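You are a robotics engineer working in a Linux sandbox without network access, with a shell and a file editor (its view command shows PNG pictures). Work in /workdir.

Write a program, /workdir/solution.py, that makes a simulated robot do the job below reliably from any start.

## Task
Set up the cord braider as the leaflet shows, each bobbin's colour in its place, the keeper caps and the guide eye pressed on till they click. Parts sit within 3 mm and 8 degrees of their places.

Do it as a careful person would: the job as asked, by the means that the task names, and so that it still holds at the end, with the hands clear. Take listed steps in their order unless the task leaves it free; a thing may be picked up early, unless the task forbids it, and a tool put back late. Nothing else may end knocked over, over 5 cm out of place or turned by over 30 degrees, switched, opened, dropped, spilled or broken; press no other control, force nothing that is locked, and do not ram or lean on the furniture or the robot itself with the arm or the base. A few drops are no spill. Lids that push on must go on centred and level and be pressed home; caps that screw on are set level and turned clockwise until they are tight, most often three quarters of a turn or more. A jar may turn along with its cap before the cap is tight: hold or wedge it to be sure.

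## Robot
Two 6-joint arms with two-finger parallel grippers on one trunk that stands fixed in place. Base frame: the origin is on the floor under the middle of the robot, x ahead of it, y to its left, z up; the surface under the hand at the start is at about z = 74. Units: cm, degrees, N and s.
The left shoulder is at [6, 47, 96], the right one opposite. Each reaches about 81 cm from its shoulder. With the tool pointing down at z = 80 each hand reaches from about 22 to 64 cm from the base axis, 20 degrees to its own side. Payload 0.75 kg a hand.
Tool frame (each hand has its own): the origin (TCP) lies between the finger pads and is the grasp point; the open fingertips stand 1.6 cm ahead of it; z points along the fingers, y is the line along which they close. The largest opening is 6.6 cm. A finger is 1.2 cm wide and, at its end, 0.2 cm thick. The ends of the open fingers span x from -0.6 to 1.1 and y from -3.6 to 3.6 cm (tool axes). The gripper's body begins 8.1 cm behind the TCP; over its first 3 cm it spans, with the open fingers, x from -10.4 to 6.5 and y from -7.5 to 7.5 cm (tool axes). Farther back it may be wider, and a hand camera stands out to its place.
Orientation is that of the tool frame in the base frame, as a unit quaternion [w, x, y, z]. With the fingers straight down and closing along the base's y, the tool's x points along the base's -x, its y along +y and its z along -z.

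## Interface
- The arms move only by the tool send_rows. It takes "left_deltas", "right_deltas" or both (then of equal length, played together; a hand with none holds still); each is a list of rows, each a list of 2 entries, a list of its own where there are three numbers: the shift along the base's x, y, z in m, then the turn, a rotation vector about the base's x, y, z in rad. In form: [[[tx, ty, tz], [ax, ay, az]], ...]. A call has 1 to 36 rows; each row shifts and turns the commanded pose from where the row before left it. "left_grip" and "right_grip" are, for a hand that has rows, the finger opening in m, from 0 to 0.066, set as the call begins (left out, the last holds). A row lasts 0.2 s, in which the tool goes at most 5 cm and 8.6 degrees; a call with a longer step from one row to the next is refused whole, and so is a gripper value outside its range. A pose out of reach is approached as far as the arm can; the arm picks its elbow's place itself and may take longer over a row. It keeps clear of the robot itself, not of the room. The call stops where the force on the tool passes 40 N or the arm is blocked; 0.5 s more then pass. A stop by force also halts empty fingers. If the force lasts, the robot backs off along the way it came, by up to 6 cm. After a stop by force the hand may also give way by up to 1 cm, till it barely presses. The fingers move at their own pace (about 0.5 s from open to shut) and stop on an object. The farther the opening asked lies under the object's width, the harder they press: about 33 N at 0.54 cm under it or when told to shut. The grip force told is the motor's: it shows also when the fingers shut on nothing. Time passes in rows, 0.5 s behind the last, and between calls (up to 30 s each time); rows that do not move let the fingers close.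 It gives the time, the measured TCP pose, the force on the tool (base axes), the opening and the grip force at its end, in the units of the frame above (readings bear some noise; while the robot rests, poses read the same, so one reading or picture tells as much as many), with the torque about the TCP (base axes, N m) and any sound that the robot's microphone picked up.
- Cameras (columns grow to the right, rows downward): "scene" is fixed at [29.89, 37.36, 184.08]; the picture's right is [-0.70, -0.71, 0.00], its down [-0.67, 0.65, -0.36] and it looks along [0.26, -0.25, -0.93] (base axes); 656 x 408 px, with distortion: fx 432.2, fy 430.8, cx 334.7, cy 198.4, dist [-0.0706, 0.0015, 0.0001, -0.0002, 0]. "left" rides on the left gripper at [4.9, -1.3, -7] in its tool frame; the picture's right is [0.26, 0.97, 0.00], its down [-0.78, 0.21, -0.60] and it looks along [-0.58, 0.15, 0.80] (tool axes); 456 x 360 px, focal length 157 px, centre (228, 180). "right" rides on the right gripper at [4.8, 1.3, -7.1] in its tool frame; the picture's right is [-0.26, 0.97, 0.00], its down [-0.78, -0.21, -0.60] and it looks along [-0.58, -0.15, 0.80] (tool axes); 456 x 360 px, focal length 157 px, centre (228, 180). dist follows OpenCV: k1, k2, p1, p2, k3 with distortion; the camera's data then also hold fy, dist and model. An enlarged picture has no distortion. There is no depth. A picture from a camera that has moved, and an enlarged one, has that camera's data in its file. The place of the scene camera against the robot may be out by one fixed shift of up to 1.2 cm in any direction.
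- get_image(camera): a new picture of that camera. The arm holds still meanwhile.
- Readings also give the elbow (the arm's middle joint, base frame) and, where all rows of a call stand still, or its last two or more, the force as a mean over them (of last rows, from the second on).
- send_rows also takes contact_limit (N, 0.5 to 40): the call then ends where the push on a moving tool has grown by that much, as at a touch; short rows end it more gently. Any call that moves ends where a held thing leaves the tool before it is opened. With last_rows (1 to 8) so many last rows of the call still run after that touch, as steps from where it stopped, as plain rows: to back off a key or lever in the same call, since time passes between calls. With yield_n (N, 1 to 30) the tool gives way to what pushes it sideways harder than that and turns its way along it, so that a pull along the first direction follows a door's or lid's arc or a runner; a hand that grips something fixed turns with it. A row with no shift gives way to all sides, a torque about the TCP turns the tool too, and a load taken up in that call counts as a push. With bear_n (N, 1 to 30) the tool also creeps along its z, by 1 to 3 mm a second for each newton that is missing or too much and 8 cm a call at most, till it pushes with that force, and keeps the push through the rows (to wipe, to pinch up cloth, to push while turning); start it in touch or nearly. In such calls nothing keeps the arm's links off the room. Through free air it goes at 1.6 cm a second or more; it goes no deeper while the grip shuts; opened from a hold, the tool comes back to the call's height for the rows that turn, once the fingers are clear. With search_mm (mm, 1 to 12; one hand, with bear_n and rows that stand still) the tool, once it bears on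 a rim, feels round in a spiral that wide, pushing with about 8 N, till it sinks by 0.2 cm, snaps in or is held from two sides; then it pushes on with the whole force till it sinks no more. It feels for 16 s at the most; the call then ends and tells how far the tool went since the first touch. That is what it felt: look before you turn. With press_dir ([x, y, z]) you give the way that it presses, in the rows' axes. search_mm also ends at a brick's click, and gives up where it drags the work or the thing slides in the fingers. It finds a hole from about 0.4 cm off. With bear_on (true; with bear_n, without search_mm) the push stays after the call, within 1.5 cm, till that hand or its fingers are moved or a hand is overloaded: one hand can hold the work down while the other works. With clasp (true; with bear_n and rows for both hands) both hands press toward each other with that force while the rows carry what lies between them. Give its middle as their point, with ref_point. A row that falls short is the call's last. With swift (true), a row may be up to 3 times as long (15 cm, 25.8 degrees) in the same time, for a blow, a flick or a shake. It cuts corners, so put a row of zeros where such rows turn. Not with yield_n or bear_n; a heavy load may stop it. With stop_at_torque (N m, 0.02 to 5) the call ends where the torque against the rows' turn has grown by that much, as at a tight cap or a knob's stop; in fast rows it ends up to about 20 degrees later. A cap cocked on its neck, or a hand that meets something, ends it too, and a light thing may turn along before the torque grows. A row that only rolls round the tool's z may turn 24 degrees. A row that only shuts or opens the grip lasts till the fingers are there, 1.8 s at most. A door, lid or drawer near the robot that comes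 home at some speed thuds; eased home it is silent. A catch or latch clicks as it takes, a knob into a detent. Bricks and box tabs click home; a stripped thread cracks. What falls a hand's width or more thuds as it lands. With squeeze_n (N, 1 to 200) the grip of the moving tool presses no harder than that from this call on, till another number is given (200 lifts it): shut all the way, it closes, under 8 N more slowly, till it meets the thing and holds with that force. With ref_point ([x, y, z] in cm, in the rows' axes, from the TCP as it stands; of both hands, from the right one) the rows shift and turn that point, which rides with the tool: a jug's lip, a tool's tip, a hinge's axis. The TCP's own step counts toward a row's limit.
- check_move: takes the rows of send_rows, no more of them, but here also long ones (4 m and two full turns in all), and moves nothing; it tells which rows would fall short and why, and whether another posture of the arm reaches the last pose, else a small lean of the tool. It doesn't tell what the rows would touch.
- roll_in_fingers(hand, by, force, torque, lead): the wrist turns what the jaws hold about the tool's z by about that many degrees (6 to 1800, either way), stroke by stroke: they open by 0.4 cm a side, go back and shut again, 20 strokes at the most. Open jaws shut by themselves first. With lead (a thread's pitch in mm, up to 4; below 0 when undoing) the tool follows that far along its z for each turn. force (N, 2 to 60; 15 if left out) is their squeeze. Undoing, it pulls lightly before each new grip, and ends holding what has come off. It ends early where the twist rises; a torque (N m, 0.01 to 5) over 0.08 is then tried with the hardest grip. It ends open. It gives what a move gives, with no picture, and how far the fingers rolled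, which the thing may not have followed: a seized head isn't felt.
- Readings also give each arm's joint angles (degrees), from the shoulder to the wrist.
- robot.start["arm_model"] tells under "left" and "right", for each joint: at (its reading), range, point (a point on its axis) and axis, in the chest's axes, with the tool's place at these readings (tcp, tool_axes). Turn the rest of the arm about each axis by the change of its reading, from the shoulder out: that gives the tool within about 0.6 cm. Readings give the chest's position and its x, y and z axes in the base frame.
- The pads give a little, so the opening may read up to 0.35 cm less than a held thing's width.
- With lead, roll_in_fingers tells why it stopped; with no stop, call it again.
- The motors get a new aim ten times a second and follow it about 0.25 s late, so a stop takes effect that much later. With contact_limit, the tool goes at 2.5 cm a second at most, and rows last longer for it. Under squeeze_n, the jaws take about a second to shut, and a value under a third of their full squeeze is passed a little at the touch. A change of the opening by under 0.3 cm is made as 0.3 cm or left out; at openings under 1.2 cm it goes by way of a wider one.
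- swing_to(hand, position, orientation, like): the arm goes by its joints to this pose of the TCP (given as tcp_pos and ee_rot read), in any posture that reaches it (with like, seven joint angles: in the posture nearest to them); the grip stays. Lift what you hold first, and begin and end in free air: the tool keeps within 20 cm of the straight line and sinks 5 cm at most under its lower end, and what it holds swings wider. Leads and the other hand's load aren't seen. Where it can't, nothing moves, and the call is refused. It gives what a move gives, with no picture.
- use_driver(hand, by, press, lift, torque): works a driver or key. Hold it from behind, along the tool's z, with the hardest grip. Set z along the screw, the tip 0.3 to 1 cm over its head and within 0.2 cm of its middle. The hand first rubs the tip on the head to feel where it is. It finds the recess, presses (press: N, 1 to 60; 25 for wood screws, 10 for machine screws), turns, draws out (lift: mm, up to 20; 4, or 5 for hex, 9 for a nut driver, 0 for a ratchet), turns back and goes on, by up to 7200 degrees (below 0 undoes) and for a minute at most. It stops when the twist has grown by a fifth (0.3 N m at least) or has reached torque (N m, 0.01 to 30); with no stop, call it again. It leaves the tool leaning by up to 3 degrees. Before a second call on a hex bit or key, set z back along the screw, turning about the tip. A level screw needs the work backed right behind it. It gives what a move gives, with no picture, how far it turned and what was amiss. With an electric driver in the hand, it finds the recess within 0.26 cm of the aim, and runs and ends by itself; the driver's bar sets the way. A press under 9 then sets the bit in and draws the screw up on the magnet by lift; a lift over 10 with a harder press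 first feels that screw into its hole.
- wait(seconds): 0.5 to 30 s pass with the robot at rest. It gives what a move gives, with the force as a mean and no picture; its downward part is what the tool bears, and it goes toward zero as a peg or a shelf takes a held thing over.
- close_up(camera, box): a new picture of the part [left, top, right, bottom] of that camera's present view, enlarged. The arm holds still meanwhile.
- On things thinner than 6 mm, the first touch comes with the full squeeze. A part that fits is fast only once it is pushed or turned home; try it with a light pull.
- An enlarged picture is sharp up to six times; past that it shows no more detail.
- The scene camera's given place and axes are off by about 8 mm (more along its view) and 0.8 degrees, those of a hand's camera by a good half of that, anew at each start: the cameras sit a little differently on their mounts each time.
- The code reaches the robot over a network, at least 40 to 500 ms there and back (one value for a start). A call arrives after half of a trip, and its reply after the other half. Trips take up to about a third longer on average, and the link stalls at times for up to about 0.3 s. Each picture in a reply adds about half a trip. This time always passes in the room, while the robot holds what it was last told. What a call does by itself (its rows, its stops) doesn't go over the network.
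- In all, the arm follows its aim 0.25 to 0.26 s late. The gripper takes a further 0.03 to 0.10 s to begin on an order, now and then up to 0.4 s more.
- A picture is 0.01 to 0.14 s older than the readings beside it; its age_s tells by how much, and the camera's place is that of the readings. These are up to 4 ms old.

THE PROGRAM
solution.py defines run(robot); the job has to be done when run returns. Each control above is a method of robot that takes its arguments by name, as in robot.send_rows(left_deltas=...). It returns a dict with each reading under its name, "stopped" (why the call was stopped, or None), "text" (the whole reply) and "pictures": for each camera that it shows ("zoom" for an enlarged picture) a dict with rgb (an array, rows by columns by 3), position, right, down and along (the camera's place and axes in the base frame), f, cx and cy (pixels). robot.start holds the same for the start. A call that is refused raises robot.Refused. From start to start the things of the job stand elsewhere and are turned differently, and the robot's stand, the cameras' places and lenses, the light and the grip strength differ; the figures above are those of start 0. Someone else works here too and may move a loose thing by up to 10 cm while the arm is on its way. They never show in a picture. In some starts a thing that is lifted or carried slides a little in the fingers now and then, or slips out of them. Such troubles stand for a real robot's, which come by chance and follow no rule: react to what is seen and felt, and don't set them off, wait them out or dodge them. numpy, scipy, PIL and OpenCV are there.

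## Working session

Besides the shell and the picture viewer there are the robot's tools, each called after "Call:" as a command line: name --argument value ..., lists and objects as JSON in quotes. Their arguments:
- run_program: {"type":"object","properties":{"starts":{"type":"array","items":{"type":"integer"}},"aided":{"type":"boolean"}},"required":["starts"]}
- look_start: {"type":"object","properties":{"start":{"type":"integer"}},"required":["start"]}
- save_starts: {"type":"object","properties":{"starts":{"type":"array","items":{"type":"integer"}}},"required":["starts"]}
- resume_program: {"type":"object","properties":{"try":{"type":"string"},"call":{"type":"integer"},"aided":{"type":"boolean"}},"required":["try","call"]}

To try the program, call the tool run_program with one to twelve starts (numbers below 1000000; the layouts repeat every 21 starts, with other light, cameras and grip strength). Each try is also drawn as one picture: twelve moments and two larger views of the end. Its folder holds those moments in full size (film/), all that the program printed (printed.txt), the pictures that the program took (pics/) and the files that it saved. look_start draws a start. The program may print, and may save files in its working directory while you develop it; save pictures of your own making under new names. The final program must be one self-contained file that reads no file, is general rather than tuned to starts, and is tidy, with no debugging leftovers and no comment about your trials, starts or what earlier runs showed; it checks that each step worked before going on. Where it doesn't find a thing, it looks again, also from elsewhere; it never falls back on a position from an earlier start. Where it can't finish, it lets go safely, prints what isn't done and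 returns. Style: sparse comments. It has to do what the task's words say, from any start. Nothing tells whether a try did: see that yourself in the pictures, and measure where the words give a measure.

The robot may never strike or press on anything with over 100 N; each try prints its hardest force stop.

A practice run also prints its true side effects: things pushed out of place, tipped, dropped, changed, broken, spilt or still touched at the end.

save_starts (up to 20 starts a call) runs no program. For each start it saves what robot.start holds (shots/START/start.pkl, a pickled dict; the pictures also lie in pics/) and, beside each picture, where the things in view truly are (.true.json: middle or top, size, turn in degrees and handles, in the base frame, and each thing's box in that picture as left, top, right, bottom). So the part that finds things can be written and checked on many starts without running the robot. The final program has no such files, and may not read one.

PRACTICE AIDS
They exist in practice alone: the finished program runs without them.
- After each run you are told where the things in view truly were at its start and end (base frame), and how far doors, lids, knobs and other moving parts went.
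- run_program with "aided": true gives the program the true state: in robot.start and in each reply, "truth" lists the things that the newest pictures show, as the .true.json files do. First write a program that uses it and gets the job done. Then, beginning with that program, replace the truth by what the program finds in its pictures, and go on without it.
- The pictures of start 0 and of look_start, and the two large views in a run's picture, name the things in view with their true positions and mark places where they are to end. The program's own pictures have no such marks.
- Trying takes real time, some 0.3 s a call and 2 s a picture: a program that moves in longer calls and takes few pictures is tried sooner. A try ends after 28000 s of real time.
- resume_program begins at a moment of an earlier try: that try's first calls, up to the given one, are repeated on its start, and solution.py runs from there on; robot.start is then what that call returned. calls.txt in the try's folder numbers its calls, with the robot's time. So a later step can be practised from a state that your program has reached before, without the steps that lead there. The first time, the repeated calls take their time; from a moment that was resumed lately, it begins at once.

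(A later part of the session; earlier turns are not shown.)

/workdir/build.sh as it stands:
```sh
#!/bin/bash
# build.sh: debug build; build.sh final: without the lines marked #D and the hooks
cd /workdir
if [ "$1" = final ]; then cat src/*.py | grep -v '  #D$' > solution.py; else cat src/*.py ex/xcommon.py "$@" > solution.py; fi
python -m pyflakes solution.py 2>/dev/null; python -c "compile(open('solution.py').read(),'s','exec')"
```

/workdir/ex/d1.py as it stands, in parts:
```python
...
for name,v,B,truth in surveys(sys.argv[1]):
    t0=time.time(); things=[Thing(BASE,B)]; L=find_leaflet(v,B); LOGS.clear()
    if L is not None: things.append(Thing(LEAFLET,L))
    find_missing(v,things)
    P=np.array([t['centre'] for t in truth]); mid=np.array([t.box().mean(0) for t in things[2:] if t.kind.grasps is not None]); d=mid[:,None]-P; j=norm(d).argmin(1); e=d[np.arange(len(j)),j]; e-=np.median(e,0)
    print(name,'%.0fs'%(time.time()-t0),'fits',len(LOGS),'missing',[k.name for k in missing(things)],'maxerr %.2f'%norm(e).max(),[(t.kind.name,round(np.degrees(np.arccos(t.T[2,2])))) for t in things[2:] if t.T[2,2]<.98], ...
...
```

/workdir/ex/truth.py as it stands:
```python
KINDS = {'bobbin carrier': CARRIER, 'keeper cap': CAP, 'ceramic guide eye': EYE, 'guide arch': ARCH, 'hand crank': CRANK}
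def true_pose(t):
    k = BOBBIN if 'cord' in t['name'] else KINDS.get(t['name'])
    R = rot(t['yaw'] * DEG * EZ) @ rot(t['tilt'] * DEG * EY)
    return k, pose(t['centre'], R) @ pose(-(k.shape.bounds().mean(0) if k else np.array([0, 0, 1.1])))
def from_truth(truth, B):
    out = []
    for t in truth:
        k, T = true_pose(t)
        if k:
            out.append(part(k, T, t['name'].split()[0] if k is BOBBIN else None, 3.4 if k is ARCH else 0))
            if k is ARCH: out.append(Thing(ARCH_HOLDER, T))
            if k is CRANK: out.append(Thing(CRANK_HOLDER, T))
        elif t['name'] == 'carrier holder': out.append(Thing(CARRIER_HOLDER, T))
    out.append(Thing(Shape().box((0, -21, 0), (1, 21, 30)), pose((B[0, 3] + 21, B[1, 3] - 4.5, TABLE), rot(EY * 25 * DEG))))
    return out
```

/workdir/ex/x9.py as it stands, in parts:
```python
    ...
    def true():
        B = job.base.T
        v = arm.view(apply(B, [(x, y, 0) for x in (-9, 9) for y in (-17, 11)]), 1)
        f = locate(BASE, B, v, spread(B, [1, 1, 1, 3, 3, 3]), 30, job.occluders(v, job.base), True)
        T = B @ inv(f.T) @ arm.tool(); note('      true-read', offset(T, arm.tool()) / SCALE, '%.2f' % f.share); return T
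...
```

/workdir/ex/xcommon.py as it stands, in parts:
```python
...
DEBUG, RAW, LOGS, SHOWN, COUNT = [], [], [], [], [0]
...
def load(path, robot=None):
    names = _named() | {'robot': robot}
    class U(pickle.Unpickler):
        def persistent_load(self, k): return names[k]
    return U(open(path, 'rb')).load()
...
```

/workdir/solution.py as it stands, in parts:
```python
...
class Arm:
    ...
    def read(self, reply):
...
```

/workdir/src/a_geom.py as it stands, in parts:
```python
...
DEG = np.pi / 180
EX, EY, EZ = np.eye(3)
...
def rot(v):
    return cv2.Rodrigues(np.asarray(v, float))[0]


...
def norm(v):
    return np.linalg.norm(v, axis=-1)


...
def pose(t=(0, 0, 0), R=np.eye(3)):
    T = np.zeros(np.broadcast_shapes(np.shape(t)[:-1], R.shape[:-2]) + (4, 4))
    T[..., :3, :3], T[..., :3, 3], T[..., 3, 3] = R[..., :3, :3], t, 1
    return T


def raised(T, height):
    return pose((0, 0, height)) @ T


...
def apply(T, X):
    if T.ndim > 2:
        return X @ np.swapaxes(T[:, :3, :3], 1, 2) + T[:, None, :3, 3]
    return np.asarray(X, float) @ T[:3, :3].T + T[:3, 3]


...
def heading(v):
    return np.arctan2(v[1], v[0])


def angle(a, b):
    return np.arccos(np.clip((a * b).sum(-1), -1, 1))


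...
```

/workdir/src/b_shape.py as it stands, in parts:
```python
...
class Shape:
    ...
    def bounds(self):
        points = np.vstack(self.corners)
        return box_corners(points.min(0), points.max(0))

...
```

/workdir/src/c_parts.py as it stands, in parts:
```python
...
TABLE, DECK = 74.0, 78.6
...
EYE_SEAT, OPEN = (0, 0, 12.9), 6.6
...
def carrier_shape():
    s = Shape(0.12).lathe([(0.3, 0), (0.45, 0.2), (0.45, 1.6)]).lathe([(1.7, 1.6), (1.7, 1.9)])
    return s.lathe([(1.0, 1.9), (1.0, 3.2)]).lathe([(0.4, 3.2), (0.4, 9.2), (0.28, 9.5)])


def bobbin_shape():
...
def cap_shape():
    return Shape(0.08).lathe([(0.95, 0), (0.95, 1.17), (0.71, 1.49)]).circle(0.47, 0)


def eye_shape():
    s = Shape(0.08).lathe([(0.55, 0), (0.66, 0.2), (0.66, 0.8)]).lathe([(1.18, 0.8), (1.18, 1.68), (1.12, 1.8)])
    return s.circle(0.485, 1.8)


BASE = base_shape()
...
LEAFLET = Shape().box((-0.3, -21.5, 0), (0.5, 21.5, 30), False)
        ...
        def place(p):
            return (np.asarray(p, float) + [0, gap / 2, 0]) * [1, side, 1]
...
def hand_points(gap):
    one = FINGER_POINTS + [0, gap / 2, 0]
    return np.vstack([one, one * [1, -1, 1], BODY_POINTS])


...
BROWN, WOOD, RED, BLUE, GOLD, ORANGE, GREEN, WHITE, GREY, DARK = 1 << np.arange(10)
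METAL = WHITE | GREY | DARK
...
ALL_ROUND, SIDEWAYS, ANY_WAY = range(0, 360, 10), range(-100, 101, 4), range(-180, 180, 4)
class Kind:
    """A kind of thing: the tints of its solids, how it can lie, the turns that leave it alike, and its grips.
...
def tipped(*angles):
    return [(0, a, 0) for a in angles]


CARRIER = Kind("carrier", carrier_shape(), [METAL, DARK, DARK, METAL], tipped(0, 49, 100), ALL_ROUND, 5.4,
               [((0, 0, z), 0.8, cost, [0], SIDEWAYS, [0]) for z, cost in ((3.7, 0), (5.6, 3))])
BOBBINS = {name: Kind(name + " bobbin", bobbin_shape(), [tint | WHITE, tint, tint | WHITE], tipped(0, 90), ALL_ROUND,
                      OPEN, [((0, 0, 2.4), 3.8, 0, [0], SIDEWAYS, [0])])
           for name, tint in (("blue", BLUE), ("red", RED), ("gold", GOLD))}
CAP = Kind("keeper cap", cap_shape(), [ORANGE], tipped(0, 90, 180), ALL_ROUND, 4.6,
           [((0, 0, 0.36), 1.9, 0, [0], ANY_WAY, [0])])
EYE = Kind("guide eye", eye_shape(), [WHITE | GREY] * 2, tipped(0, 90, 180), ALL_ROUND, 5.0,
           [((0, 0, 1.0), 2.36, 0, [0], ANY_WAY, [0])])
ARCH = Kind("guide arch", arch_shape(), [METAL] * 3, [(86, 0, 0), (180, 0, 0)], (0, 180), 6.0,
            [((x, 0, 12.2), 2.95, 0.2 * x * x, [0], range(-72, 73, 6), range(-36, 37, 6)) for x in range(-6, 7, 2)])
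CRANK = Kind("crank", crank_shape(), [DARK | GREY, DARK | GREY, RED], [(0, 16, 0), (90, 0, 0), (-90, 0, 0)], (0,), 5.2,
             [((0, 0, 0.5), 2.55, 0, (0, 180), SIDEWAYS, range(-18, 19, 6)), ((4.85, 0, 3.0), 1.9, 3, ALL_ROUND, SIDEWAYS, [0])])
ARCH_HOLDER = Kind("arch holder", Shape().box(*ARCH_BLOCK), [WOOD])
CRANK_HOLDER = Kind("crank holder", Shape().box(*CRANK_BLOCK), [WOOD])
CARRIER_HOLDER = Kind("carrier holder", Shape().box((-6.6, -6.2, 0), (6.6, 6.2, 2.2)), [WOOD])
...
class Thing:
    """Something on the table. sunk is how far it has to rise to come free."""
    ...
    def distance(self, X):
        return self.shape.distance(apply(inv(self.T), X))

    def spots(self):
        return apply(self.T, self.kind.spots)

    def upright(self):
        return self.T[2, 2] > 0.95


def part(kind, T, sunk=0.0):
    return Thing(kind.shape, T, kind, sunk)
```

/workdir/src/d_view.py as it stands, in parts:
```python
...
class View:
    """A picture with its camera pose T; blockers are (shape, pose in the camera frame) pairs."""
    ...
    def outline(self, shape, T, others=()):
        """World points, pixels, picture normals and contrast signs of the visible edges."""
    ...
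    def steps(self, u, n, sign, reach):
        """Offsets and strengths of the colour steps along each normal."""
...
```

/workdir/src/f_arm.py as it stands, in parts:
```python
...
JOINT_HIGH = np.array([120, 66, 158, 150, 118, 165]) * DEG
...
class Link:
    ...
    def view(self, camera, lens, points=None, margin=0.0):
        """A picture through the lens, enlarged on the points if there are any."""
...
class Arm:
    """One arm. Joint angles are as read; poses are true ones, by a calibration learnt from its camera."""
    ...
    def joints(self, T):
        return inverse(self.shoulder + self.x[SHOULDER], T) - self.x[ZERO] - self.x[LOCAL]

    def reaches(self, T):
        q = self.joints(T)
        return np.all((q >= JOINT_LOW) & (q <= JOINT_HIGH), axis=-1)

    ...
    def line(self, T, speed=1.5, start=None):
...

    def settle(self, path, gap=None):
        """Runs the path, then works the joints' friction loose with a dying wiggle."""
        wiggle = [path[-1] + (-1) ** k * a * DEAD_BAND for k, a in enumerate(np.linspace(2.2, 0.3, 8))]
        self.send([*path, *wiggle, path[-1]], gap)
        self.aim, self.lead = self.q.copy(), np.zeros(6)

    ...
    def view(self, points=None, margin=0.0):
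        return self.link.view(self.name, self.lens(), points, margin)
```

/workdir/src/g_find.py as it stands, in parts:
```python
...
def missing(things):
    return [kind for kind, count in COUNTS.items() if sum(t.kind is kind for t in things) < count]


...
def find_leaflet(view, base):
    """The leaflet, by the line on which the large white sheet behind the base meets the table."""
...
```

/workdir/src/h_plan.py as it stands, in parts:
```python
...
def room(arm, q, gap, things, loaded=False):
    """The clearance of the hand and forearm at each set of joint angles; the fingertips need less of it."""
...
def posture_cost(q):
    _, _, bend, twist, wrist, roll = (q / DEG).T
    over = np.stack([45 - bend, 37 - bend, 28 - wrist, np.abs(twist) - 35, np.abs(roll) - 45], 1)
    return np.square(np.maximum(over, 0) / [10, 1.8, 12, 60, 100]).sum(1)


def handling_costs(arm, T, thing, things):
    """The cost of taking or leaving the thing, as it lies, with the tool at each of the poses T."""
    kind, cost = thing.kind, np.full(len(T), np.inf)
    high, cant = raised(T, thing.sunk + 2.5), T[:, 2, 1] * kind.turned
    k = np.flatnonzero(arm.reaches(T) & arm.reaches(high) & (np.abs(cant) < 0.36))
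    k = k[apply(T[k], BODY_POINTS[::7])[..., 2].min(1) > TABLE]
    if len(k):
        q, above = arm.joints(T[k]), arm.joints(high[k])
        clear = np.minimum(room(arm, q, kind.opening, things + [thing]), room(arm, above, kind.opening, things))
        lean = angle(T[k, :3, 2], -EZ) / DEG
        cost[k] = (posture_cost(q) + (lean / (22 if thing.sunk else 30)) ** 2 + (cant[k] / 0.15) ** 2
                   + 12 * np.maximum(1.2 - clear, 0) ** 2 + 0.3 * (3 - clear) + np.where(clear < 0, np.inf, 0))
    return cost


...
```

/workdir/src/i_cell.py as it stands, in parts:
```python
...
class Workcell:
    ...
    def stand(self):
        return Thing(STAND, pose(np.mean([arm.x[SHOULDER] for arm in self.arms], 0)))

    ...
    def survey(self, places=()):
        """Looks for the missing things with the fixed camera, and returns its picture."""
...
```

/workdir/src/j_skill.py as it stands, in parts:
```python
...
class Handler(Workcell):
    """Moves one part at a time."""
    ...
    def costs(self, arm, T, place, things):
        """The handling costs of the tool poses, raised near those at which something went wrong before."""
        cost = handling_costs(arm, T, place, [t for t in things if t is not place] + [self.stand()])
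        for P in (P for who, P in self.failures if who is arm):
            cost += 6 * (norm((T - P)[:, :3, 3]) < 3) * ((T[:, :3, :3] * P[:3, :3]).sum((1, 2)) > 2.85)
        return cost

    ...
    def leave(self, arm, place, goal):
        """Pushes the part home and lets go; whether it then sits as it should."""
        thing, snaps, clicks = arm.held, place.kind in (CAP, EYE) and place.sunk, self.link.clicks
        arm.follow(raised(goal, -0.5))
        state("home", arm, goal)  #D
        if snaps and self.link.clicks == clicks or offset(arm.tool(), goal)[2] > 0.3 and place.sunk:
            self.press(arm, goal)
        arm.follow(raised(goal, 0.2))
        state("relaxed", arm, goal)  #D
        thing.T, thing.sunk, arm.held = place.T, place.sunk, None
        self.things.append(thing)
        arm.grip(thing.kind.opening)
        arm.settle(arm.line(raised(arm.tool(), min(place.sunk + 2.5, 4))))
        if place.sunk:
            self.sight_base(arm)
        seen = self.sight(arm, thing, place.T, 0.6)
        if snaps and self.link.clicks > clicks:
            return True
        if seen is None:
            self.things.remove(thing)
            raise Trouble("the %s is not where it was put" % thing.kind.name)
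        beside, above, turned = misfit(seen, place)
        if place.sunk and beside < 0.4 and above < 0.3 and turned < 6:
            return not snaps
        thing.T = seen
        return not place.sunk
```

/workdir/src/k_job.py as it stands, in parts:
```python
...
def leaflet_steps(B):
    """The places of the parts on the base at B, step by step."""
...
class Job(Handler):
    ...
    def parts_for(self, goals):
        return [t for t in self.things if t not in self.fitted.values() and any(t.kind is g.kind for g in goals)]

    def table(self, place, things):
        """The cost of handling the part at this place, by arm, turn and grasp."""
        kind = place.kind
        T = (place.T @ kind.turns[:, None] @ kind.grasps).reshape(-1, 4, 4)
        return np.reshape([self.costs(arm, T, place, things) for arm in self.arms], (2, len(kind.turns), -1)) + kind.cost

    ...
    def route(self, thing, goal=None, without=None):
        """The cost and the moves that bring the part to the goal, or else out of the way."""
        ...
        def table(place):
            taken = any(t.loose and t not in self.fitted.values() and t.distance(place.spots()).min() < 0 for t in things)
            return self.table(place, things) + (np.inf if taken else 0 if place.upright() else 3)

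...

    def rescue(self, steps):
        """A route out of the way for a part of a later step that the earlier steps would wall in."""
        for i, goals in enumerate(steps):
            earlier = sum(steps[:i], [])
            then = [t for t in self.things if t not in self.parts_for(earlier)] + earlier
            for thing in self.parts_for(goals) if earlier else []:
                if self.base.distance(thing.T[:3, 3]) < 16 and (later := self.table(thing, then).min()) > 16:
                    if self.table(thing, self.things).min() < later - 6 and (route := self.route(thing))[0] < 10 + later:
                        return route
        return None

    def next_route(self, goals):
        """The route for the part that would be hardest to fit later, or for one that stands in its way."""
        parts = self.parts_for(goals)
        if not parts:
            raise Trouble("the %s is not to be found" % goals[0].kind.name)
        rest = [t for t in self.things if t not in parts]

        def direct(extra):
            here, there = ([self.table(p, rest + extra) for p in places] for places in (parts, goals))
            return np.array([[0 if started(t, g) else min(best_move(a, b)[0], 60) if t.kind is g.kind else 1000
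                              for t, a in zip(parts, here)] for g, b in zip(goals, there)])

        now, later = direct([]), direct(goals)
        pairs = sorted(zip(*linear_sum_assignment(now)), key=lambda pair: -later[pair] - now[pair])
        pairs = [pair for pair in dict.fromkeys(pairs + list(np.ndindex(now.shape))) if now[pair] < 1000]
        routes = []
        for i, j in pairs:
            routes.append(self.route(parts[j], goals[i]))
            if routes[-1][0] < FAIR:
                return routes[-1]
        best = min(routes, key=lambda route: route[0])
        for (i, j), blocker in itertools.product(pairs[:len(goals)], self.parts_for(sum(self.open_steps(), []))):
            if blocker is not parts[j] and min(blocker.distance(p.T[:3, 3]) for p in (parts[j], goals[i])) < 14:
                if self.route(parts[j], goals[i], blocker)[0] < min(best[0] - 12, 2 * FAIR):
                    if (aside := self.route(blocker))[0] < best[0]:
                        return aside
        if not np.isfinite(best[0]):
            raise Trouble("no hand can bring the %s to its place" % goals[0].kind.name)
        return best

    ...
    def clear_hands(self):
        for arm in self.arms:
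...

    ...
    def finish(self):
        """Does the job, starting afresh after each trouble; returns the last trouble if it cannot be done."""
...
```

```bash
cd /workdir; cat ex/t6.py | head -20; cat > ex/undef.py <<'E'
import ast,builtins,sys
src=open('/workdir/solution.py').read(); tree=ast.parse(src)
defined=set(dir(builtins)); used={}
for n in ast.walk(tree):
    if isinstance(n,(ast.FunctionDef,ast.ClassDef)): defined.add(n.name)
    elif isinstance(n,ast.Name):
        if isinstance(n.ctx,ast.Load): used[n.id]=n.lineno
        else: defined.add(n.id)
    elif isinstance(n,ast.arg): defined.add(n.arg)
    elif isinstance(n,ast.alias): defined.add((n.asname or n.name).split('.')[0])
    elif isinstance(n,ast.ExceptHandler) and n.name: defined.add(n.name)
attrs={n.attr for n in ast.walk(tree) if isinstance(n,ast.Attribute)}
print('undefined',{k:v for k,v in used.items() if k not in defined and k!='__name__'})
print('unused',sorted(d for d in defined-set(dir(builtins)) if d not in used and d not in attrs and not d.startswith('_')))
print('long',[i+1 for i,l in enumerate(src.split('\n')) if len(l)>125 and '#D' not in l][:30])
E
./build.sh final; python ex/undef.py; ./build.sh
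```

```text
exec(open('/workdir/ex/dev.py').read()); exec(open('/workdir/ex/truth.py').read())
import sys,time
bases=pickle.load(open('ex/bases.pkl','rb')); bases[5]=(49,13,0); bases[15]=(49.5,8.7,0)
class Rb: pass
print(len(hand_points(3)))
for s in map(int,sys.argv[1:]):
    t0=time.time()
    r=Rb(); r.start=pickle.load(open(f'shots/{s}/start.pkl','rb')); arms=[Arm(r,'left'),Arm(r,'right')]
    B=pose((*bases[s][:2],DECK)); things=[Thing(BASE,B)]+from_truth(json.load(open(f'shots/{s}/pics/000_scene.true.json'))['things'],B)
    goals=[part(CARRIER,B@pose((*h,-1.6)),None,1.6) for h in HOLES]+[part(BOBBIN,B@pose((*h,1.6)),c,6.3) for h,c in zip(HOLES,('blue','red','red','gold'))]+[part(CAP,B@pose((*h,6.8)),None,1.1) for h in HOLES]
    goals+=[part(ARCH,B@pose((0,0,.1),rot(-EZ*np.pi/2)),None,3),part(EYE,B@pose((0,0,13)),None,.8),part(CRANK,B@pose((0,-16.4,-.5),rot(EZ*np.pi)),None,2)]
    done=[]; line=''
    for g in goals:
        c=[t for t in things if t.kind is g.kind and t.colour==g.colour and t not in done]
        t=min(c,key=lambda t:norm(t.T[:3,3]-g.T[:3,3])); rest=[x for x in things if x is not t]
        def stop():
            if g.kind is CARRIER: return [x for x in goals[:4] if x is not g and x not in done]
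            if g.kind is CRANK: return [part(CRANK,g.T@turn(EZ*k*np.pi/2),None,2) for k in (1,2,3)]
            if g.kind is ARCH: return []
            P=level_grid(26,42,-20,20,TABLE,2).reshape(-1,3); cl=clearance(P[:,None]+[0,0,2],np.zeros(1)+50,[things[0]],99)*0+np.min([x.shape.distance(apply(inv(x.T),P+[0,0,1])) for x in rest],0)
undefined {}
unused ['run']
long [414, 419, 1498]
```

```bash
cd /workdir; wc -l src/*; cat > ex/dev.py <<'E'
import glob, pickle, json, sys, time
_src = ''.join(open(f).read() for f in sorted(glob.glob('/workdir/src/*.py')) + ['/workdir/ex/xcommon.py'])
open('/tmp/SRC.py', 'w').write(_src)
exec(compile(_src, '/tmp/SRC.py', 'exec'))
exec(open('/workdir/ex/dev2.py').read())
E
python - <<'E'
s=open('/workdir/src_old/../ex/d1.py').read()
open('/workdir/ex/d1.py','w').write(s.replace("L=find_leaflet(v,B); LOGS.clear()\n    if L is not None: things.append(Thing(LEAFLET,L))","things+=find_leaflet(v,B); LOGS.clear()").replace("t.kind.grasps is not None","t.loose"))
E
cat > ex/dev2.py <<'E'
def draw(view, items, scale=1.5):
    im = cv2.resize(np.clip(view.rgb[..., ::-1], 0, 255).astype(np.uint8), None, fx=scale, fy=scale, interpolation=cv2.INTER_CUBIC)
    cols = [(0, 255, 0), (0, 0, 255), (255, 255, 0), (255, 0, 255), (0, 255, 255)]
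    for k, (shape, T) in enumerate(items):
        for u in view.outline(shape, T)[1]:
            p = np.round((u + 0.5) * scale - 0.5).astype(int)
            im[p[1]:p[1] + 1 + (scale > 1.6), p[0]:p[0] + 1 + (scale > 1.6)] = cols[k % 5]
    return im
def grid(ims, cols, name):
    h = max(i.shape[0] for i in ims); w = max(i.shape[1] for i in ims)
    M = np.zeros(((len(ims) + cols - 1) // cols * h, cols * w, 3), np.uint8)
    for k, i in enumerate(ims): M[k // cols * h:k // cols * h + i.shape[0], k % cols * w:k % cols * w + i.shape[1]] = i
    cv2.imwrite('/workdir/pics/' + name, M)
def surveys(pat='*'):
    for d in sorted(glob.glob('/workdir/runs/%s/survey.png' % pat)):
        d = d[:-11]
        if d[-11:-8] in ('009', '011', '012', '013', '014'): continue
        B, T, f, truth = pickle.load(open(d + '/frame.pkl', 'rb')); rgb = cv2.imread(d + '/survey.png')[..., ::-1]
        yield d.split('/')[-1], View(dict(rgb=rgb, f=f, cx=rgb.shape[1] / 2, cy=rgb.shape[0] / 2), T), B, truth
def rawview(run, i):
    jpg, f, c, T, Ts = pickle.load(open('/workdir/runs/%s/raw.pkl' % run, 'rb'))[i]
    return View(dict(rgb=cv2.imdecode(jpg, 1)[..., ::-1], f=f[0], cx=c[0] + .5, cy=c[1] + .5), T), Ts
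def lookview(run, n):
    f, T, B = pickle.load(open('/workdir/runs/%s/rawlook%d.pkl' % (run, n), 'rb')); rgb = cv2.imread('/workdir/runs/%s/rawlook%d.jpg' % (run, n))[..., ::-1]
    return View(dict(rgb=rgb, f=f[0], cx=rgb.shape[1] / 2, cy=rgb.shape[0] / 2), T), B
KINDS = {'bobbin carrier': CARRIER, 'keeper cap': CAP, 'ceramic guide eye': EYE, 'guide arch': ARCH, 'hand crank': CRANK, 'carrier holder': CARRIER_HOLDER} | {c + ' cord bobbin': k for c, k in BOBBINS.items()}
def from_truth(truth):
    out = []
    for t in truth:
        k = KINDS[t['name']]; T = pose(t['centre'], rot(t['yaw'] * DEG * EZ) @ rot(t['tilt'] * DEG * EY)) @ pose(-k.shape.bounds().mean(0))
        out.append(part(k, T, {ARCH: 3.4, CRANK: 1.6}.get(k, 0)))
        if k in (ARCH, CRANK): out.append(part(ARCH_HOLDER if k is ARCH else CRANK_HOLDER, T))
    return out
E
cat > ex/sim.py <<'E'
# offline check of the planning: python ex/sim.py starts...
exec(open('/workdir/ex/dev.py').read())
bases=pickle.load(open('/workdir/ex/bases.pkl','rb')); bases[5]=(49,13,0); bases[15]=(49.5,8.7,0)
LINE=[]
def note(*a):
    if a[0] in ('left','right'): LINE.append('%s:%s%s'%(a[0][0].upper(),a[1].split()[-1][:4],'' if a[4][2]>76.5 else '>tbl'))
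    elif str(a[0]).startswith('cost'): LINE.append('|'+a[0][5:-2])
    elif a[0]=='TROUBLE': LINE.append('\n  TROUBLE %s\n'%a[1])
def checkpoint(job): pass
def state(*a): pass
def send(self,path,gap=None):
    self.q=np.array(path[-1]); self.aim=self.q.copy()
    if not np.isfinite(path).all(): print('NAN')
    if gap is not None: self.gap=gap or WIDTH[0]-.1
Arm.send=send; WIDTH=[0]
def creep(self,T,learn=0): self.send(self.line(T))
Arm.creep=creep
class Sim(Job):
    def take(self,arm,thing,grasp,width): WIDTH[0]=width; super().take(arm,thing,grasp,width)
    def sight(self,arm,thing,T,doubt): return T
    def sight_base(self,*a): return True
    def sight_held(self,*a): return True
    def moved(self): return []
    def check(self): pass
    def press(self,*a): self.link.clicks+=1
    def take_stock(self): self.clear_hands()
    def observe(self,*a):
        r=super().observe(*a)
        if r is None: LINE.append('NO-OBSERVER')
        return r
MOST_TROUBLES=3
class Rb: pass
for s in map(int,sys.argv[1:]):
    t0=time.time(); LINE.clear(); r=Rb(); r.start=pickle.load(open(f'/workdir/shots/{s}/start.pkl','rb')); job=Sim(r)
    B=pose((*bases[s][:2],DECK)); job.base=Thing(BASE,B); truth={}
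    for f in glob.glob(f'/workdir/shots/{s}/pics/*.true.json'):
        for t in json.load(open(f))['things']: truth[t['name'],*t['centre']]=t
    job.things=[job.base,Thing(LEAFLET,pose((B[0,3]+21,B[1,3]-4.5,TABLE),rot(EY*25*DEG)))]+from_truth(truth.values())
    if not any(t.kind is CARRIER_HOLDER for t in job.things): job.things.append(part(CARRIER_HOLDER,pose((B[0,3]-9,B[1,3]+26,TABLE),rot(EZ*np.pi/2))))
    job.steps=leaflet_steps(B); miss=[k.name for k in missing(job.things)]
    res=job.finish()
    print(s,B[:2,3],miss or '','%.0fs'%(time.time()-t0),res or 'OK',' '.join(LINE),flush=True)
E
(python ex/sim.py 0 1 2 3 4 > /tmp/s1.txt 2>&1 & python ex/sim.py 5 6 7 8 9 > /tmp/s2.txt 2>&1; wait; cat /tmp/s1.txt /tmp/s2.txt)
```

```text
   98 src/a_geom.py
   43 src/b_kin.py
  110 src/b_shape.py
  200 src/c_parts.py
  183 src/d_view.py
  220 src/f_arm.py
  156 src/g_find.py
  112 src/h_plan.py
  225 src/i_cell.py
  161 src/j_skill.py
  223 src/k_job.py
 1731 total
0 [54.5 16. ]  60s OK |22 L:carr |5 L:carr |5 L:carr |5 L:carr |11 R:bobb>tbl L:bobb |11 R:bobb>tbl L:bobb |10 R:bobb>tbl L:bobb |10 R:bobb>tbl L:bobb |13 R:cap>tbl L:cap |12 R:cap>tbl L:cap |12 R:cap>tbl L:cap |9 L:cap |7 L:arch |11 R:eye>tbl L:eye |17 R:cran
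1 [53.9  7.8]  57s OK |8 L:carr |6 L:carr |5 L:carr |5 L:carr |11 R:bobb>tbl L:bobb |12 R:bobb |7 L:bobb |6 L:bobb |12 R:cap>tbl L:cap |12 R:cap>tbl L:cap |13 R:cap |8 R:cap |8 L:arch |14 R:eye |10 R:cran
2 [49.6 -2.4]  57s OK |18 L:carr |7 L:carr |5 L:carr |5 R:carr |9 R:bobb |6 R:bobb |6 R:bobb |5 R:bobb |9 R:cap |6 R:cap |6 R:cap |6 R:cap |11 L:arch |20 R:eye |10 R:cran
Traceback (most recent call last):
  File "/workdir/ex/sim.py", line 38, in <module>
    job.things=[job.base,Thing(LEAFLET,pose((B[0,3]+21,B[1,3]-4.5,TABLE),rot(EY*25*DEG)))]+from_truth(truth.values())
                                                                                           ~~~~~~~~~~^^^^^^^^^^^^^^^^
  File "<string>", line 30, in from_truth
KeyError: 'crank holder'
5 [49. 13.]  73s OK |6 L:carr |5 L:carr |5 L:carr |5 L:carr |22 L:bobb |11 R:bobb>tbl L:bobb |9 R:bobb |5 L:bobb |12 R:cap>tbl L:cap |12 R:cap>tbl L:cap |8 R:cap |6 L:cap |5 L:arch |11 R:eye>tbl L:eye |15 R:cran
6 [49.1  7.2]  63s OK |6 L:carr |5 L:carr |5 L:carr |5 L:carr |12 R:bobb>tbl L:bobb |9 R:bobb |7 L:bobb |6 R:bobb |11 R:cap |9 R:cap |7 R:cap |6 L:cap |6 L:arch |20 R:eye |11 R:cran
7 [49.7 11.3]  50s no hand can bring the red bobbin to its place |11 L:eye>tbl |6 L:carr |5 L:carr |5 L:carr |5 L:carr |10 R:bobb>tbl L:bobb |12 R:bobb |5 L:bobb 
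  TROUBLE no hand can bring the red bobbin to its place
 
  TROUBLE no hand can bring the red bobbin to its place

8 [49.7  3.6]  74s OK |7 R:carr |7 L:carr |5 R:carr |5 L:carr |8 R:bobb |8 R:bobb |6 L:bobb |5 R:bobb |12 R:cap |8 R:cap |8 R:cap |6 R:cap |7 L:arch |9 R:eye |10 R:cran
9 [48.5 13.7]  77s OK |20 L:carr |5 L:carr |5 L:carr |5 L:carr |6 L:bobb |11 R:bobb>tbl L:bobb |5 L:bobb |5 L:bobb |12 R:cap>tbl L:cap |12 R:cap>tbl L:cap |9 R:cap |9 L:cap |5 L:arch |13 R:eye>tbl L:eye |11 R:cran
```

```bash
cd /workdir; sed -i "s/^        k = KINDS\[t\['name'\]\]; T/        if t['name'] not in KINDS: continue\n        k = KINDS[t['name']]; T/" ex/dev2.py
python - <<'E'
s=open('/workdir/ex/sim.py').read()
s=s.replace("""def checkpoint(job): pass""","""def checkpoint(job): pass
_take=Handler.take; _leave=Handler.leave
def info(job,arm,T,place):
    q=arm.joints(T[None]); c=job.costs(arm,T[None],place,job.things)[0]
    if c>6 or place.kind in (CAP,EYE) and place.sunk and angle(T[:3,2],-EZ)>35*DEG: LINE.append('[%.0f: at %.0f,%.0f lean %.0f elbow %.0f clear %.1f]'%(c,*place.T[:2,3],angle(T[:3,2],-EZ)/DEG,q[0,2]/DEG,room(arm,q,place.kind.opening,job.things+[place,job.stand()])[0]))
def take(self,arm,thing,grasp,width): info(self,arm,thing.T@grasp,thing); _take(self,arm,thing,grasp,width)
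def leave(self,arm,place,goal): info(self,arm,goal,place); return _leave(self,arm,place,goal)
Handler.take=take; Handler.leave=leave""")
s=s.replace("    print(s,B[:2,3]","    if res: LINE.append(str([(t.kind.name,t.T[:2,3].round()) for t in job.things if t.kind and t not in job.fitted.values()]))\n    print(s,B[:2,3]")
open('/workdir/ex/sim.py','w').write(s)
E
(python ex/sim.py 2 3 4 7 10 11 12 13 > /tmp/s1.txt 2>&1 & python ex/sim.py 6 14 15 16 17 18 19 > /tmp/s2.txt 2>&1; wait; cat /tmp/s1.txt /tmp/s2.txt)
```

```text
2 [49.6 -2.4]  65s OK |18 L:carr |7 L:carr |5 L:carr |5 R:carr |9 R:bobb |6 R:bobb |6 R:bobb |5 R:bobb |9 R:cap |6 R:cap |6 R:cap |6 R:cap |11 L:arch |20 R:eye [12: at 63,-10 lean 36 elbow 45 clear 0.3] [3: at 50,-2 lean 36 elbow 62 clear 2.0] |10 R:cran
3 [49.7  1.7]  60s no hand can bring the keeper cap to its place |14 L:carr [8: at 69,25 lean 24 elbow 40 clear 0.8] |10 L:carr |10 L:carr |5 L:carr |8 R:bobb |7 R:bobb |6 L:bobb |5 R:bobb |10 R:cap [3: at 45,6 lean 36 elbow 63 clear 1.5] |7 R:cap |6 R:cap 
  TROUBLE no hand can bring the keeper cap to its place
 
  TROUBLE no hand can bring the keeper cap to its place
 [('guide arch', array([58., 32.])), ('arch holder', array([58., 32.])), ('crank', array([ 55., -33.])), ('crank holder', array([ 55., -33.])), ('keeper cap', array([62.,  2.])), ('guide eye', array([32., -2.])), ('carrier holder', array([41., 28.]))]
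4 [49.2  2.8]  81s OK |7 R:carr |7 L:carr |5 R:carr |5 L:carr |9 R:bobb |7 L:bobb |7 R:bobb |5 R:bobb |13 R:cap [6: at 54,7 lean 40 elbow 37 clear 1.6] |9 R:cap |8 R:cap |6 R:cap |7 L:arch |8 R:eye |10 R:cran
7 [49.7 11.3]  51s no hand can bring the red bobbin to its place |11 L:eye>tbl |6 L:carr |5 L:carr |5 L:carr |5 L:carr |10 R:bobb>tbl L:bobb |12 R:bobb |5 L:bobb 
  TROUBLE no hand can bring the red bobbin to its place
 
  TROUBLE no hand can bring the red bobbin to its place
 [('red bobbin', array([66.,  3.])), ('guide arch', array([58., 42.])), ('arch holder', array([58., 42.])), ('crank', array([ 55., -20.])), ('crank holder', array([ 55., -20.])), ('keeper cap', array([62., -9.])), ('keeper cap', array([ 46., -22.])), ('keeper cap', array([ 37., -20.])), ('keeper cap', array([33., -5.])), ('carrier holder', array([45., 39.])), ('guide eye', array([ 26., -10.]))]
10 [49.2 -7.4]  73s OK |14 L:carr [7: at 45,-12 lean 56 elbow 47 clear 2.7] |8 L:carr |6 L:carr |5 R:carr |7 R:bobb |6 R:bobb |5 R:bobb |5 R:bobb |7 R:cap |6 R:cap |6 R:cap |6 R:cap |14 L:arch |14 R:eye [5: at 49,-7 lean 48 elbow 89 clear 1.9] |12 R:cran
11 [52.   0.5]  48s OK |11 L:carr |8 L:carr |8 L:carr |7 R:carr |12 R:bobb>tbl L:bobb |8 R:bobb |8 R:bobb |8 R:bobb |8 R:cap |8 R:cap |7 L:cap |6 R:cap |10 L:arch |9 R:eye |10 R:cran
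12 [49.1 21.8]  78s OK |7 L:carr |5 L:carr |5 L:carr |5 L:carr |7 L:bobb |10 L:bobb |5 L:bobb |5 L:bobb |12 R:cap>tbl L:cap |12 R:cap>tbl L:cap |7 L:cap |6 L:cap |5 L:arch |11 R:eye>tbl L:eye |13 R:cran
13 [48.6  1.8]  58s OK |8 L:carr |5 L:carr |5 R:carr |5 L:carr |11 R:bobb |7 R:bobb |7 R:bobb |5 R:bobb |8 R:cap |7 R:cap |7 L:cap |6 R:cap |8 L:arch |8 R:eye |10 R:cran
6 [49.1  7.2]  68s OK |6 L:carr |5 L:carr |5 L:carr |5 L:carr |12 R:bobb>tbl L:bobb |9 R:bobb |7 L:bobb |6 R:bobb |11 R:cap [3: at 45,12 lean 36 elbow 40 clear 1.5] |9 R:cap |7 R:cap |6 L:cap |6 L:arch |20 R:eye [11: at 59,-4 lean 40 elbow 48 clear 0.4] [5: at 49,7 lean 40 elbow 45 clear 1.9] |11 R:cran
14 [47.6  2.7]  79s OK |10 L:carr |5 L:carr |5 L:carr |5 L:carr |11 R:bobb |11 R:bobb |7 R:bobb |6 R:bobb |11 R:cap [4: at 52,7 lean 40 elbow 44 clear 1.5] |8 R:cap |7 R:cap |6 R:cap |7 L:arch |8 R:eye |10 R:cran
15 [49.5  8.7]  61s OK |7 L:carr |6 L:carr |5 L:carr |5 L:carr |11 R:bobb>tbl L:bobb |9 R:bobb |7 R:bobb |5 L:bobb |12 R:cap>tbl L:cap |12 R:cap [4: at 45,13 lean 40 elbow 39 clear 1.5] |10 R:cap [3: at 54,4 lean 36 elbow 40 clear 1.5] |7 R:cap |6 L:arch |12 R:eye [4: at 50,9 lean 44 elbow 45 clear 1.7] |11 R:cran
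16 [49.2  0.8]  66s OK |10 L:carr |6 L:carr |6 L:carr |5 L:carr |11 R:bobb |8 R:bobb |6 R:bobb |5 R:bobb |10 R:cap [4: at 54,5 lean 36 elbow 37 clear 1.5] |7 R:cap |7 R:cap |6 R:cap |8 L:arch |7 L:eye |10 R:cran
17 [54.4  7.1]  50s OK |24 L:carr [13: at 70,35 lean 16 elbow 35 clear 0.4] |9 L:carr |6 L:carr |5 L:carr |11 R:bobb>tbl L:bobb |10 R:bobb>tbl L:bobb |14 R:bobb |7 R:bobb |12 R:cap>tbl L:cap |12 R:cap [5: at 59,3 lean 44 elbow 41 clear 1.5] |8 R:cap |7 L:cap |8 L:arch |12 R:eye>tbl L:eye |11 R:cran
18 [49.1 -5.8]  63s OK |8 L:carr |6 R:carr |5 L:carr |5 R:carr |7 R:bobb |5 R:bobb |5 R:bobb |5 R:bobb |10 R:cap |6 R:cap |6 R:cap |6 R:cap |14 L:arch |6 R:eye |11 R:cran
19 [52.8  2.4]  48s OK |14 L:carr |8 R:carr |7 L:carr |6 L:carr |13 R:bobb>tbl L:bobb |9 R:bobb |9 R:bobb |6 R:bobb |13 R:cap>tbl L:cap |10 R:cap |10 R:cap |9 R:cap |10 L:arch |14 R:eye>tbl L:eye |12 R:cran
```

```bash
cd /workdir; cat > ex/t7.py <<'E'
exec(open('/workdir/ex/sim.py').read().split("for s in map")[0])
s=3
r=Rb(); r.start=pickle.load(open(f'/workdir/shots/{s}/start.pkl','rb')); job=Sim(r)
B=pose((*bases[s][:2],DECK)); job.base=Thing(BASE,B); truth={}
for f in glob.glob(f'/workdir/shots/{s}/pics/*.true.json'):
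    for t in json.load(open(f))['things']: truth[t['name'],*t['centre']]=t
job.things=[job.base,Thing(LEAFLET,pose((B[0,3]+21,B[1,3]-4.5,TABLE),rot(EY*25*DEG)))]+from_truth(truth.values())
print([(t.kind.name,t.T[:2,3].round(1)) for t in job.things[2:] if t.T[0,3]>55])
cap=min([t for t in job.things if t.kind is CAP],key=lambda t:norm(t.T[:2,3]-[62,2]))
for arm in job.arms:
  for gap in (4.6,3.2):
    T=(cap.T@CAP.turns[:,None]@CAP.grasps).reshape(-1,4,4); T=T[arm.reaches(T)]; q=arm.joints(T)
    c=room(arm,q,gap,[t for t in job.things if t is not cap])
    for i in np.argsort(-c)[:3]:
        P=apply(T[i],hand_points(gap)); d=[t.distance(P).min() for t in job.things if t is not cap]; j=np.argmin(d); t=[t for t in job.things if t is not cap][j]
        print(arm.name,gap,'clear %.2f'%c[i],'lean %.0f az %.0f'%(angle(T[i,:3,2],-EZ)/DEG,heading(T[i,:3,2])/DEG),(q[i]/DEG).round(),t.kind and t.kind.name,hand_points(gap)[t.distance(P).argmin()],'high',arm.reaches(raised(T[i],2.5)))
E
python ex/t7.py
```

```text
[('carrier', array([64.2, 16.6])), ('gold bobbin', array([ 67.9, -38.6])), ('carrier', array([68.6, 25.4])), ('guide arch', array([58.5, 31.8])), ('arch holder', array([58.5, 31.8])), ('crank', array([ 55.5, -32.9])), ('crank holder', array([ 55.5, -32.9])), ('keeper cap', array([61.6,  2. ])), ('keeper cap', array([ 65. , -10.9]))]
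left 4.6 clear -0.66 lean 44 az -46 [ -37.   66.   50.  -17.   22. -158.] None [-2.65  3.29 -5.32] high True
left 4.6 clear -0.76 lean 48 az -26 [-42.  66.  51.  37.  21. -46.] None [ 2.2  -4.6  -4.78] high True
left 4.6 clear -0.76 lean 48 az -36 [-40.  65.  53.  11.  14. -14.] None [ 2.2  -4.6  -4.78] high True
left 3.2 clear -0.66 lean 44 az -46 [ -37.   66.   50.  -17.   22. -158.] None [-2.65  2.59 -5.32] high True
left 3.2 clear -0.76 lean 48 az -26 [-42.  66.  51.  37.  21. -46.] None [ 2.2  -3.9  -4.78] high True
left 3.2 clear -0.76 lean 48 az -36 [-40.  65.  53.  11.  14. -14.] None [ 2.2  -3.9  -4.78] high True
```

View /workdir/shots/3/pics/000_scene.png

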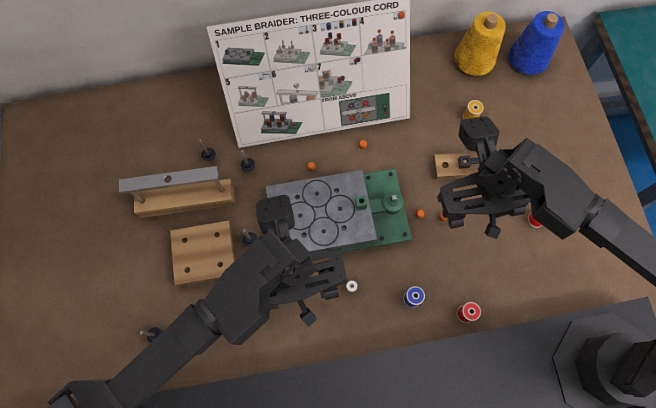

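```bash
cd /workdir; python - <<'E'
import pickle
s=pickle.load(open('shots/3/start.pkl','rb'))
print(s['arm_model']['left']['range']); print(s['arm_model']['right']['range']); print(s.keys())
E
grep -n "JOINT_HIGH" -r ex src_old | head
```

```text
[[-175.0, 175.0], [-104.0, 70.0], [0.0, 0.0], [2.0, 178.0], [-175.0, 175.0], [-105.0, 126.0], [-175.0, 175.0]]
[[-175.0, 175.0], [-104.0, 70.0], [0.0, 0.0], [2.0, 178.0], [-175.0, 175.0], [-105.0, 126.0], [-175.0, 175.0]]
dict_keys(['stopped', 'text', 'time_s', 'left_tcp_pos', 'left_ee_rot', 'left_contact_force', 'left_ft_torque', 'left_finger_gap', 'left_grip_force', 'left_joint angles', 'left_elbow', 'right_tcp_pos', 'right_ee_rot', 'right_contact_force', 'right_ft_torque', 'right_finger_gap', 'right_grip_force', 'right_joint angles', 'right_elbow', 'chest position', 'chest axes', 'pictures', 'arm_model'])
src_old/f_arm.py:5:JOINT_HIGH = np.array([120, 66, 158, 150, 118, 165]) * DEG
src_old/f_arm.py:80:        return np.all((q >= JOINT_LOW + spare) & (q <= JOINT_HIGH - spare), axis=-1)
src_old/h_plan.py:103:    return np.clip(arm.joints(pose(-unit(d * [1, 1, 0]) * excess[..., None]) @ T), JOINT_LOW, JOINT_HIGH)
```

```bash
cd /workdir; python - <<'E'
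s=open('src/c_parts.py').read()
old=s[s.index("CARRIER = Kind("):s.index("ARCH = Kind(")]
new='''def round_grips(width, heights, leans):
    """A plain grip for a turned part, and higher or canted ones for tight spots."""
    steep = [a for a in leans if 24 < abs(a) < 64]
    return [((0, 0, heights[0]), width, 0, [0], leans, [0]), ((0, 0, heights[1]), width, 4, [0], steep, (-14, 0, 14))]


CARRIER = Kind("carrier", carrier_shape(), [METAL, DARK, DARK, METAL], tipped(0, 49, 100), ALL_ROUND, 5.4,
               [((0, 0, z), 0.8, cost, [0], SIDEWAYS, [0]) for z, cost in ((3.7, 0), (5.6, 3), (7.4, 7))])
BOBBINS = {name: Kind(name + " bobbin", bobbin_shape(), [tint | WHITE, tint, tint | WHITE], tipped(0, 90), ALL_ROUND, OPEN,
                      round_grips(3.8, (2.4, 3.3), SIDEWAYS)) for name, tint in (("blue", BLUE), ("red", RED), ("gold", GOLD))}
CAP = Kind("keeper cap", cap_shape(), [ORANGE], tipped(0, 90, 180), ALL_ROUND, 4.6, round_grips(1.9, (0.36, 0.5), ANY_WAY))
EYE = Kind("guide eye", eye_shape(), [WHITE | GREY] * 2, tipped(0, 90, 180), ALL_ROUND, 5.0,
           round_grips(2.36, (1.0, 1.1), ANY_WAY))
'''
s=s.replace(old,new)
open('src/c_parts.py','w').write(s)
s=open('src/f_arm.py').read()
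s=s.replace("[120, 66, 158,","[120, 68.5, 158,")
s=s.replace("""        self.send([*path, *wiggle, path[-1]], gap)
""","""        self.send([*path, *np.minimum(wiggle, JOINT_HIGH + DEG), path[-1]])
""").replace("def settle(self, path, gap=None):","def settle(self, path):")
open('src/f_arm.py','w').write(s)
s=open('src/h_plan.py').read()
s=s.replace("""    _, _, bend, twist, wrist, roll = (q / DEG).T
    over = np.stack([45 - bend, 37 - bend, 28 - wrist, np.abs(twist) - 35, np.abs(roll) - 45], 1)
    return np.square(np.maximum(over, 0) / [10, 1.8, 12, 60, 100]).sum(1)""","""    _, lift, bend, twist, wrist, roll = (q / DEG).T
    over = np.stack([lift - 64, 45 - bend, 37 - bend, 28 - wrist, np.abs(twist) - 35, np.abs(roll) - 45], 1)
    return np.square(np.maximum(over, 0) / [2, 10, 1.8, 12, 60, 100]).sum(1)""")
s=s.replace("""        lean = angle(T[k, :3, 2], -EZ) / DEG
        cost[k] = (posture_cost(q) + (lean / (22 if thing.sunk else 30)) ** 2 + (cant[k] / 0.15) ** 2""","""        lean = angle(T[k, :3, 2], -EZ) / DEG / (14 if thing.snaps() else 22 if thing.sunk else 30)
        cost[k] = (posture_cost(q) + lean ** 2 + (cant[k] / (0.05 if thing.snaps() else 0.15)) ** 2""")
open('src/h_plan.py','w').write(s)
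s=open('src/c_parts.py').read()
s=s.replace("""        return self.T[2, 2] > 0.95
""","""        return self.T[2, 2] > 0.95

    def snaps(self):
        return self.kind in (CAP, EYE) and self.sunk > 0
""")
open('src/c_parts.py','w').write(s)
s=open('src/j_skill.py').read()
s=s.replace("place.kind in (CAP, EYE) and place.sunk, self","place.snaps(), self")
open('src/j_skill.py','w').write(s)
s=open('src/k_job.py').read()
old=s[s.index("    def rescue("):s.index("    def next_route(")]
new='''    def rescue(self, steps):
        """A route out of the way for a part that would be walled in by the time its turn comes."""
        for i, goals in enumerate(steps):
            then = [t for t in self.things if t not in self.parts_for(sum(steps[:i], []))] + sum(steps[:i + 1], [])
            for thing in self.parts_for(goals):
                if not thing.sunk and self.base.distance(thing.T[:3, 3]) < 16 and (later := self.table(thing, then).min()) > 16:
                    if self.table(thing, self.things).min() < later - 6 and (route := self.route(thing))[0] < 10 + later:
                        return route
        return None

'''
s=s.replace(old,new)
open('src/k_job.py','w').write(s)
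E
(python ex/sim.py 3 10 2 > /tmp/s1.txt 2>&1 & python ex/sim.py 7 6 17 > /tmp/s2.txt 2>&1; wait; cat /tmp/s1.txt /tmp/s2.txt)
```

```text
3 [49.7  1.7]  123s no hand can bring the keeper cap to its place |14 L:carr [8: at 69,25 lean 24 elbow 40 clear 0.8] |10 L:carr |10 L:carr |5 L:carr |8 R:bobb |7 R:bobb |6 L:bobb |5 R:bobb |14 R:cap [7: at 45,6 lean 36 elbow 63 clear 1.5] |9 R:cap |6 R:cap 
  TROUBLE no hand can bring the keeper cap to its place
 
  TROUBLE no hand can bring the keeper cap to its place
 [('guide arch', array([58., 32.])), ('arch holder', array([58., 32.])), ('crank', array([ 55., -33.])), ('crank holder', array([ 55., -33.])), ('keeper cap', array([62.,  2.])), ('guide eye', array([32., -2.])), ('carrier holder', array([41., 28.]))]
10 [49.2 -7.4]  127s OK |14 L:carr [7: at 45,-12 lean 56 elbow 47 clear 2.7] |8 L:carr |6 L:carr |5 R:carr |7 R:bobb |6 R:bobb |5 R:bobb |5 R:bobb |8 R:cap |6 R:cap |6 R:cap |6 R:cap |14 L:arch |19 R:eye>tbl R:eye |12 R:cran
2 [49.6 -2.4]  112s OK |16 L:carr [6: at 63,0 lean 48 elbow 41 clear 1.2] |7 L:carr |5 L:carr |5 R:carr |9 R:bobb |6 R:bobb |6 R:bobb |5 R:bobb |12 R:cap |7 R:cap |7 R:cap |6 R:cap |11 L:arch |22 R:eye [12: at 63,-10 lean 32 elbow 38 clear 0.5] |10 R:cran
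7 [49.7 11.3]  165s OK |38 L:bobb>tbl [21: at 66,3 lean 52 elbow 43 clear 0.1] |12 L:eye>tbl [6: at 62,9 lean 28 elbow 40 clear 0.7] |6 L:carr |5 L:carr |5 L:carr |5 L:carr |10 R:bobb>tbl L:bobb |12 R:bobb |6 L:bobb |5 L:bobb |12 R:cap>tbl L:cap |13 R:cap>tbl L:cap |10 R:cap |6 L:cap |5 L:arch |5 L:eye |10 R:cran
6 [49.1  7.2]  135s OK |6 L:carr |5 L:carr |5 L:carr |5 L:carr |12 R:bobb>tbl L:bobb |9 R:bobb |7 L:bobb |6 R:bobb |12 R:cap>tbl L:cap |13 R:cap |7 R:cap |6 L:cap |6 L:arch |24 R:eye>tbl [11: at 59,-4 lean 40 elbow 48 clear 0.4] L:eye |11 R:cran
17 [54.4  7.1]  96s OK |23 L:carr |9 L:carr |6 L:carr |5 L:carr |11 R:bobb>tbl L:bobb |10 R:bobb>tbl L:bobb |14 R:bobb |7 R:bobb |12 R:cap>tbl L:cap |18 R:cap>tbl L:cap |10 R:cap |8 L:cap |8 L:arch |14 R:eye>tbl L:eye |11 R:cran
```

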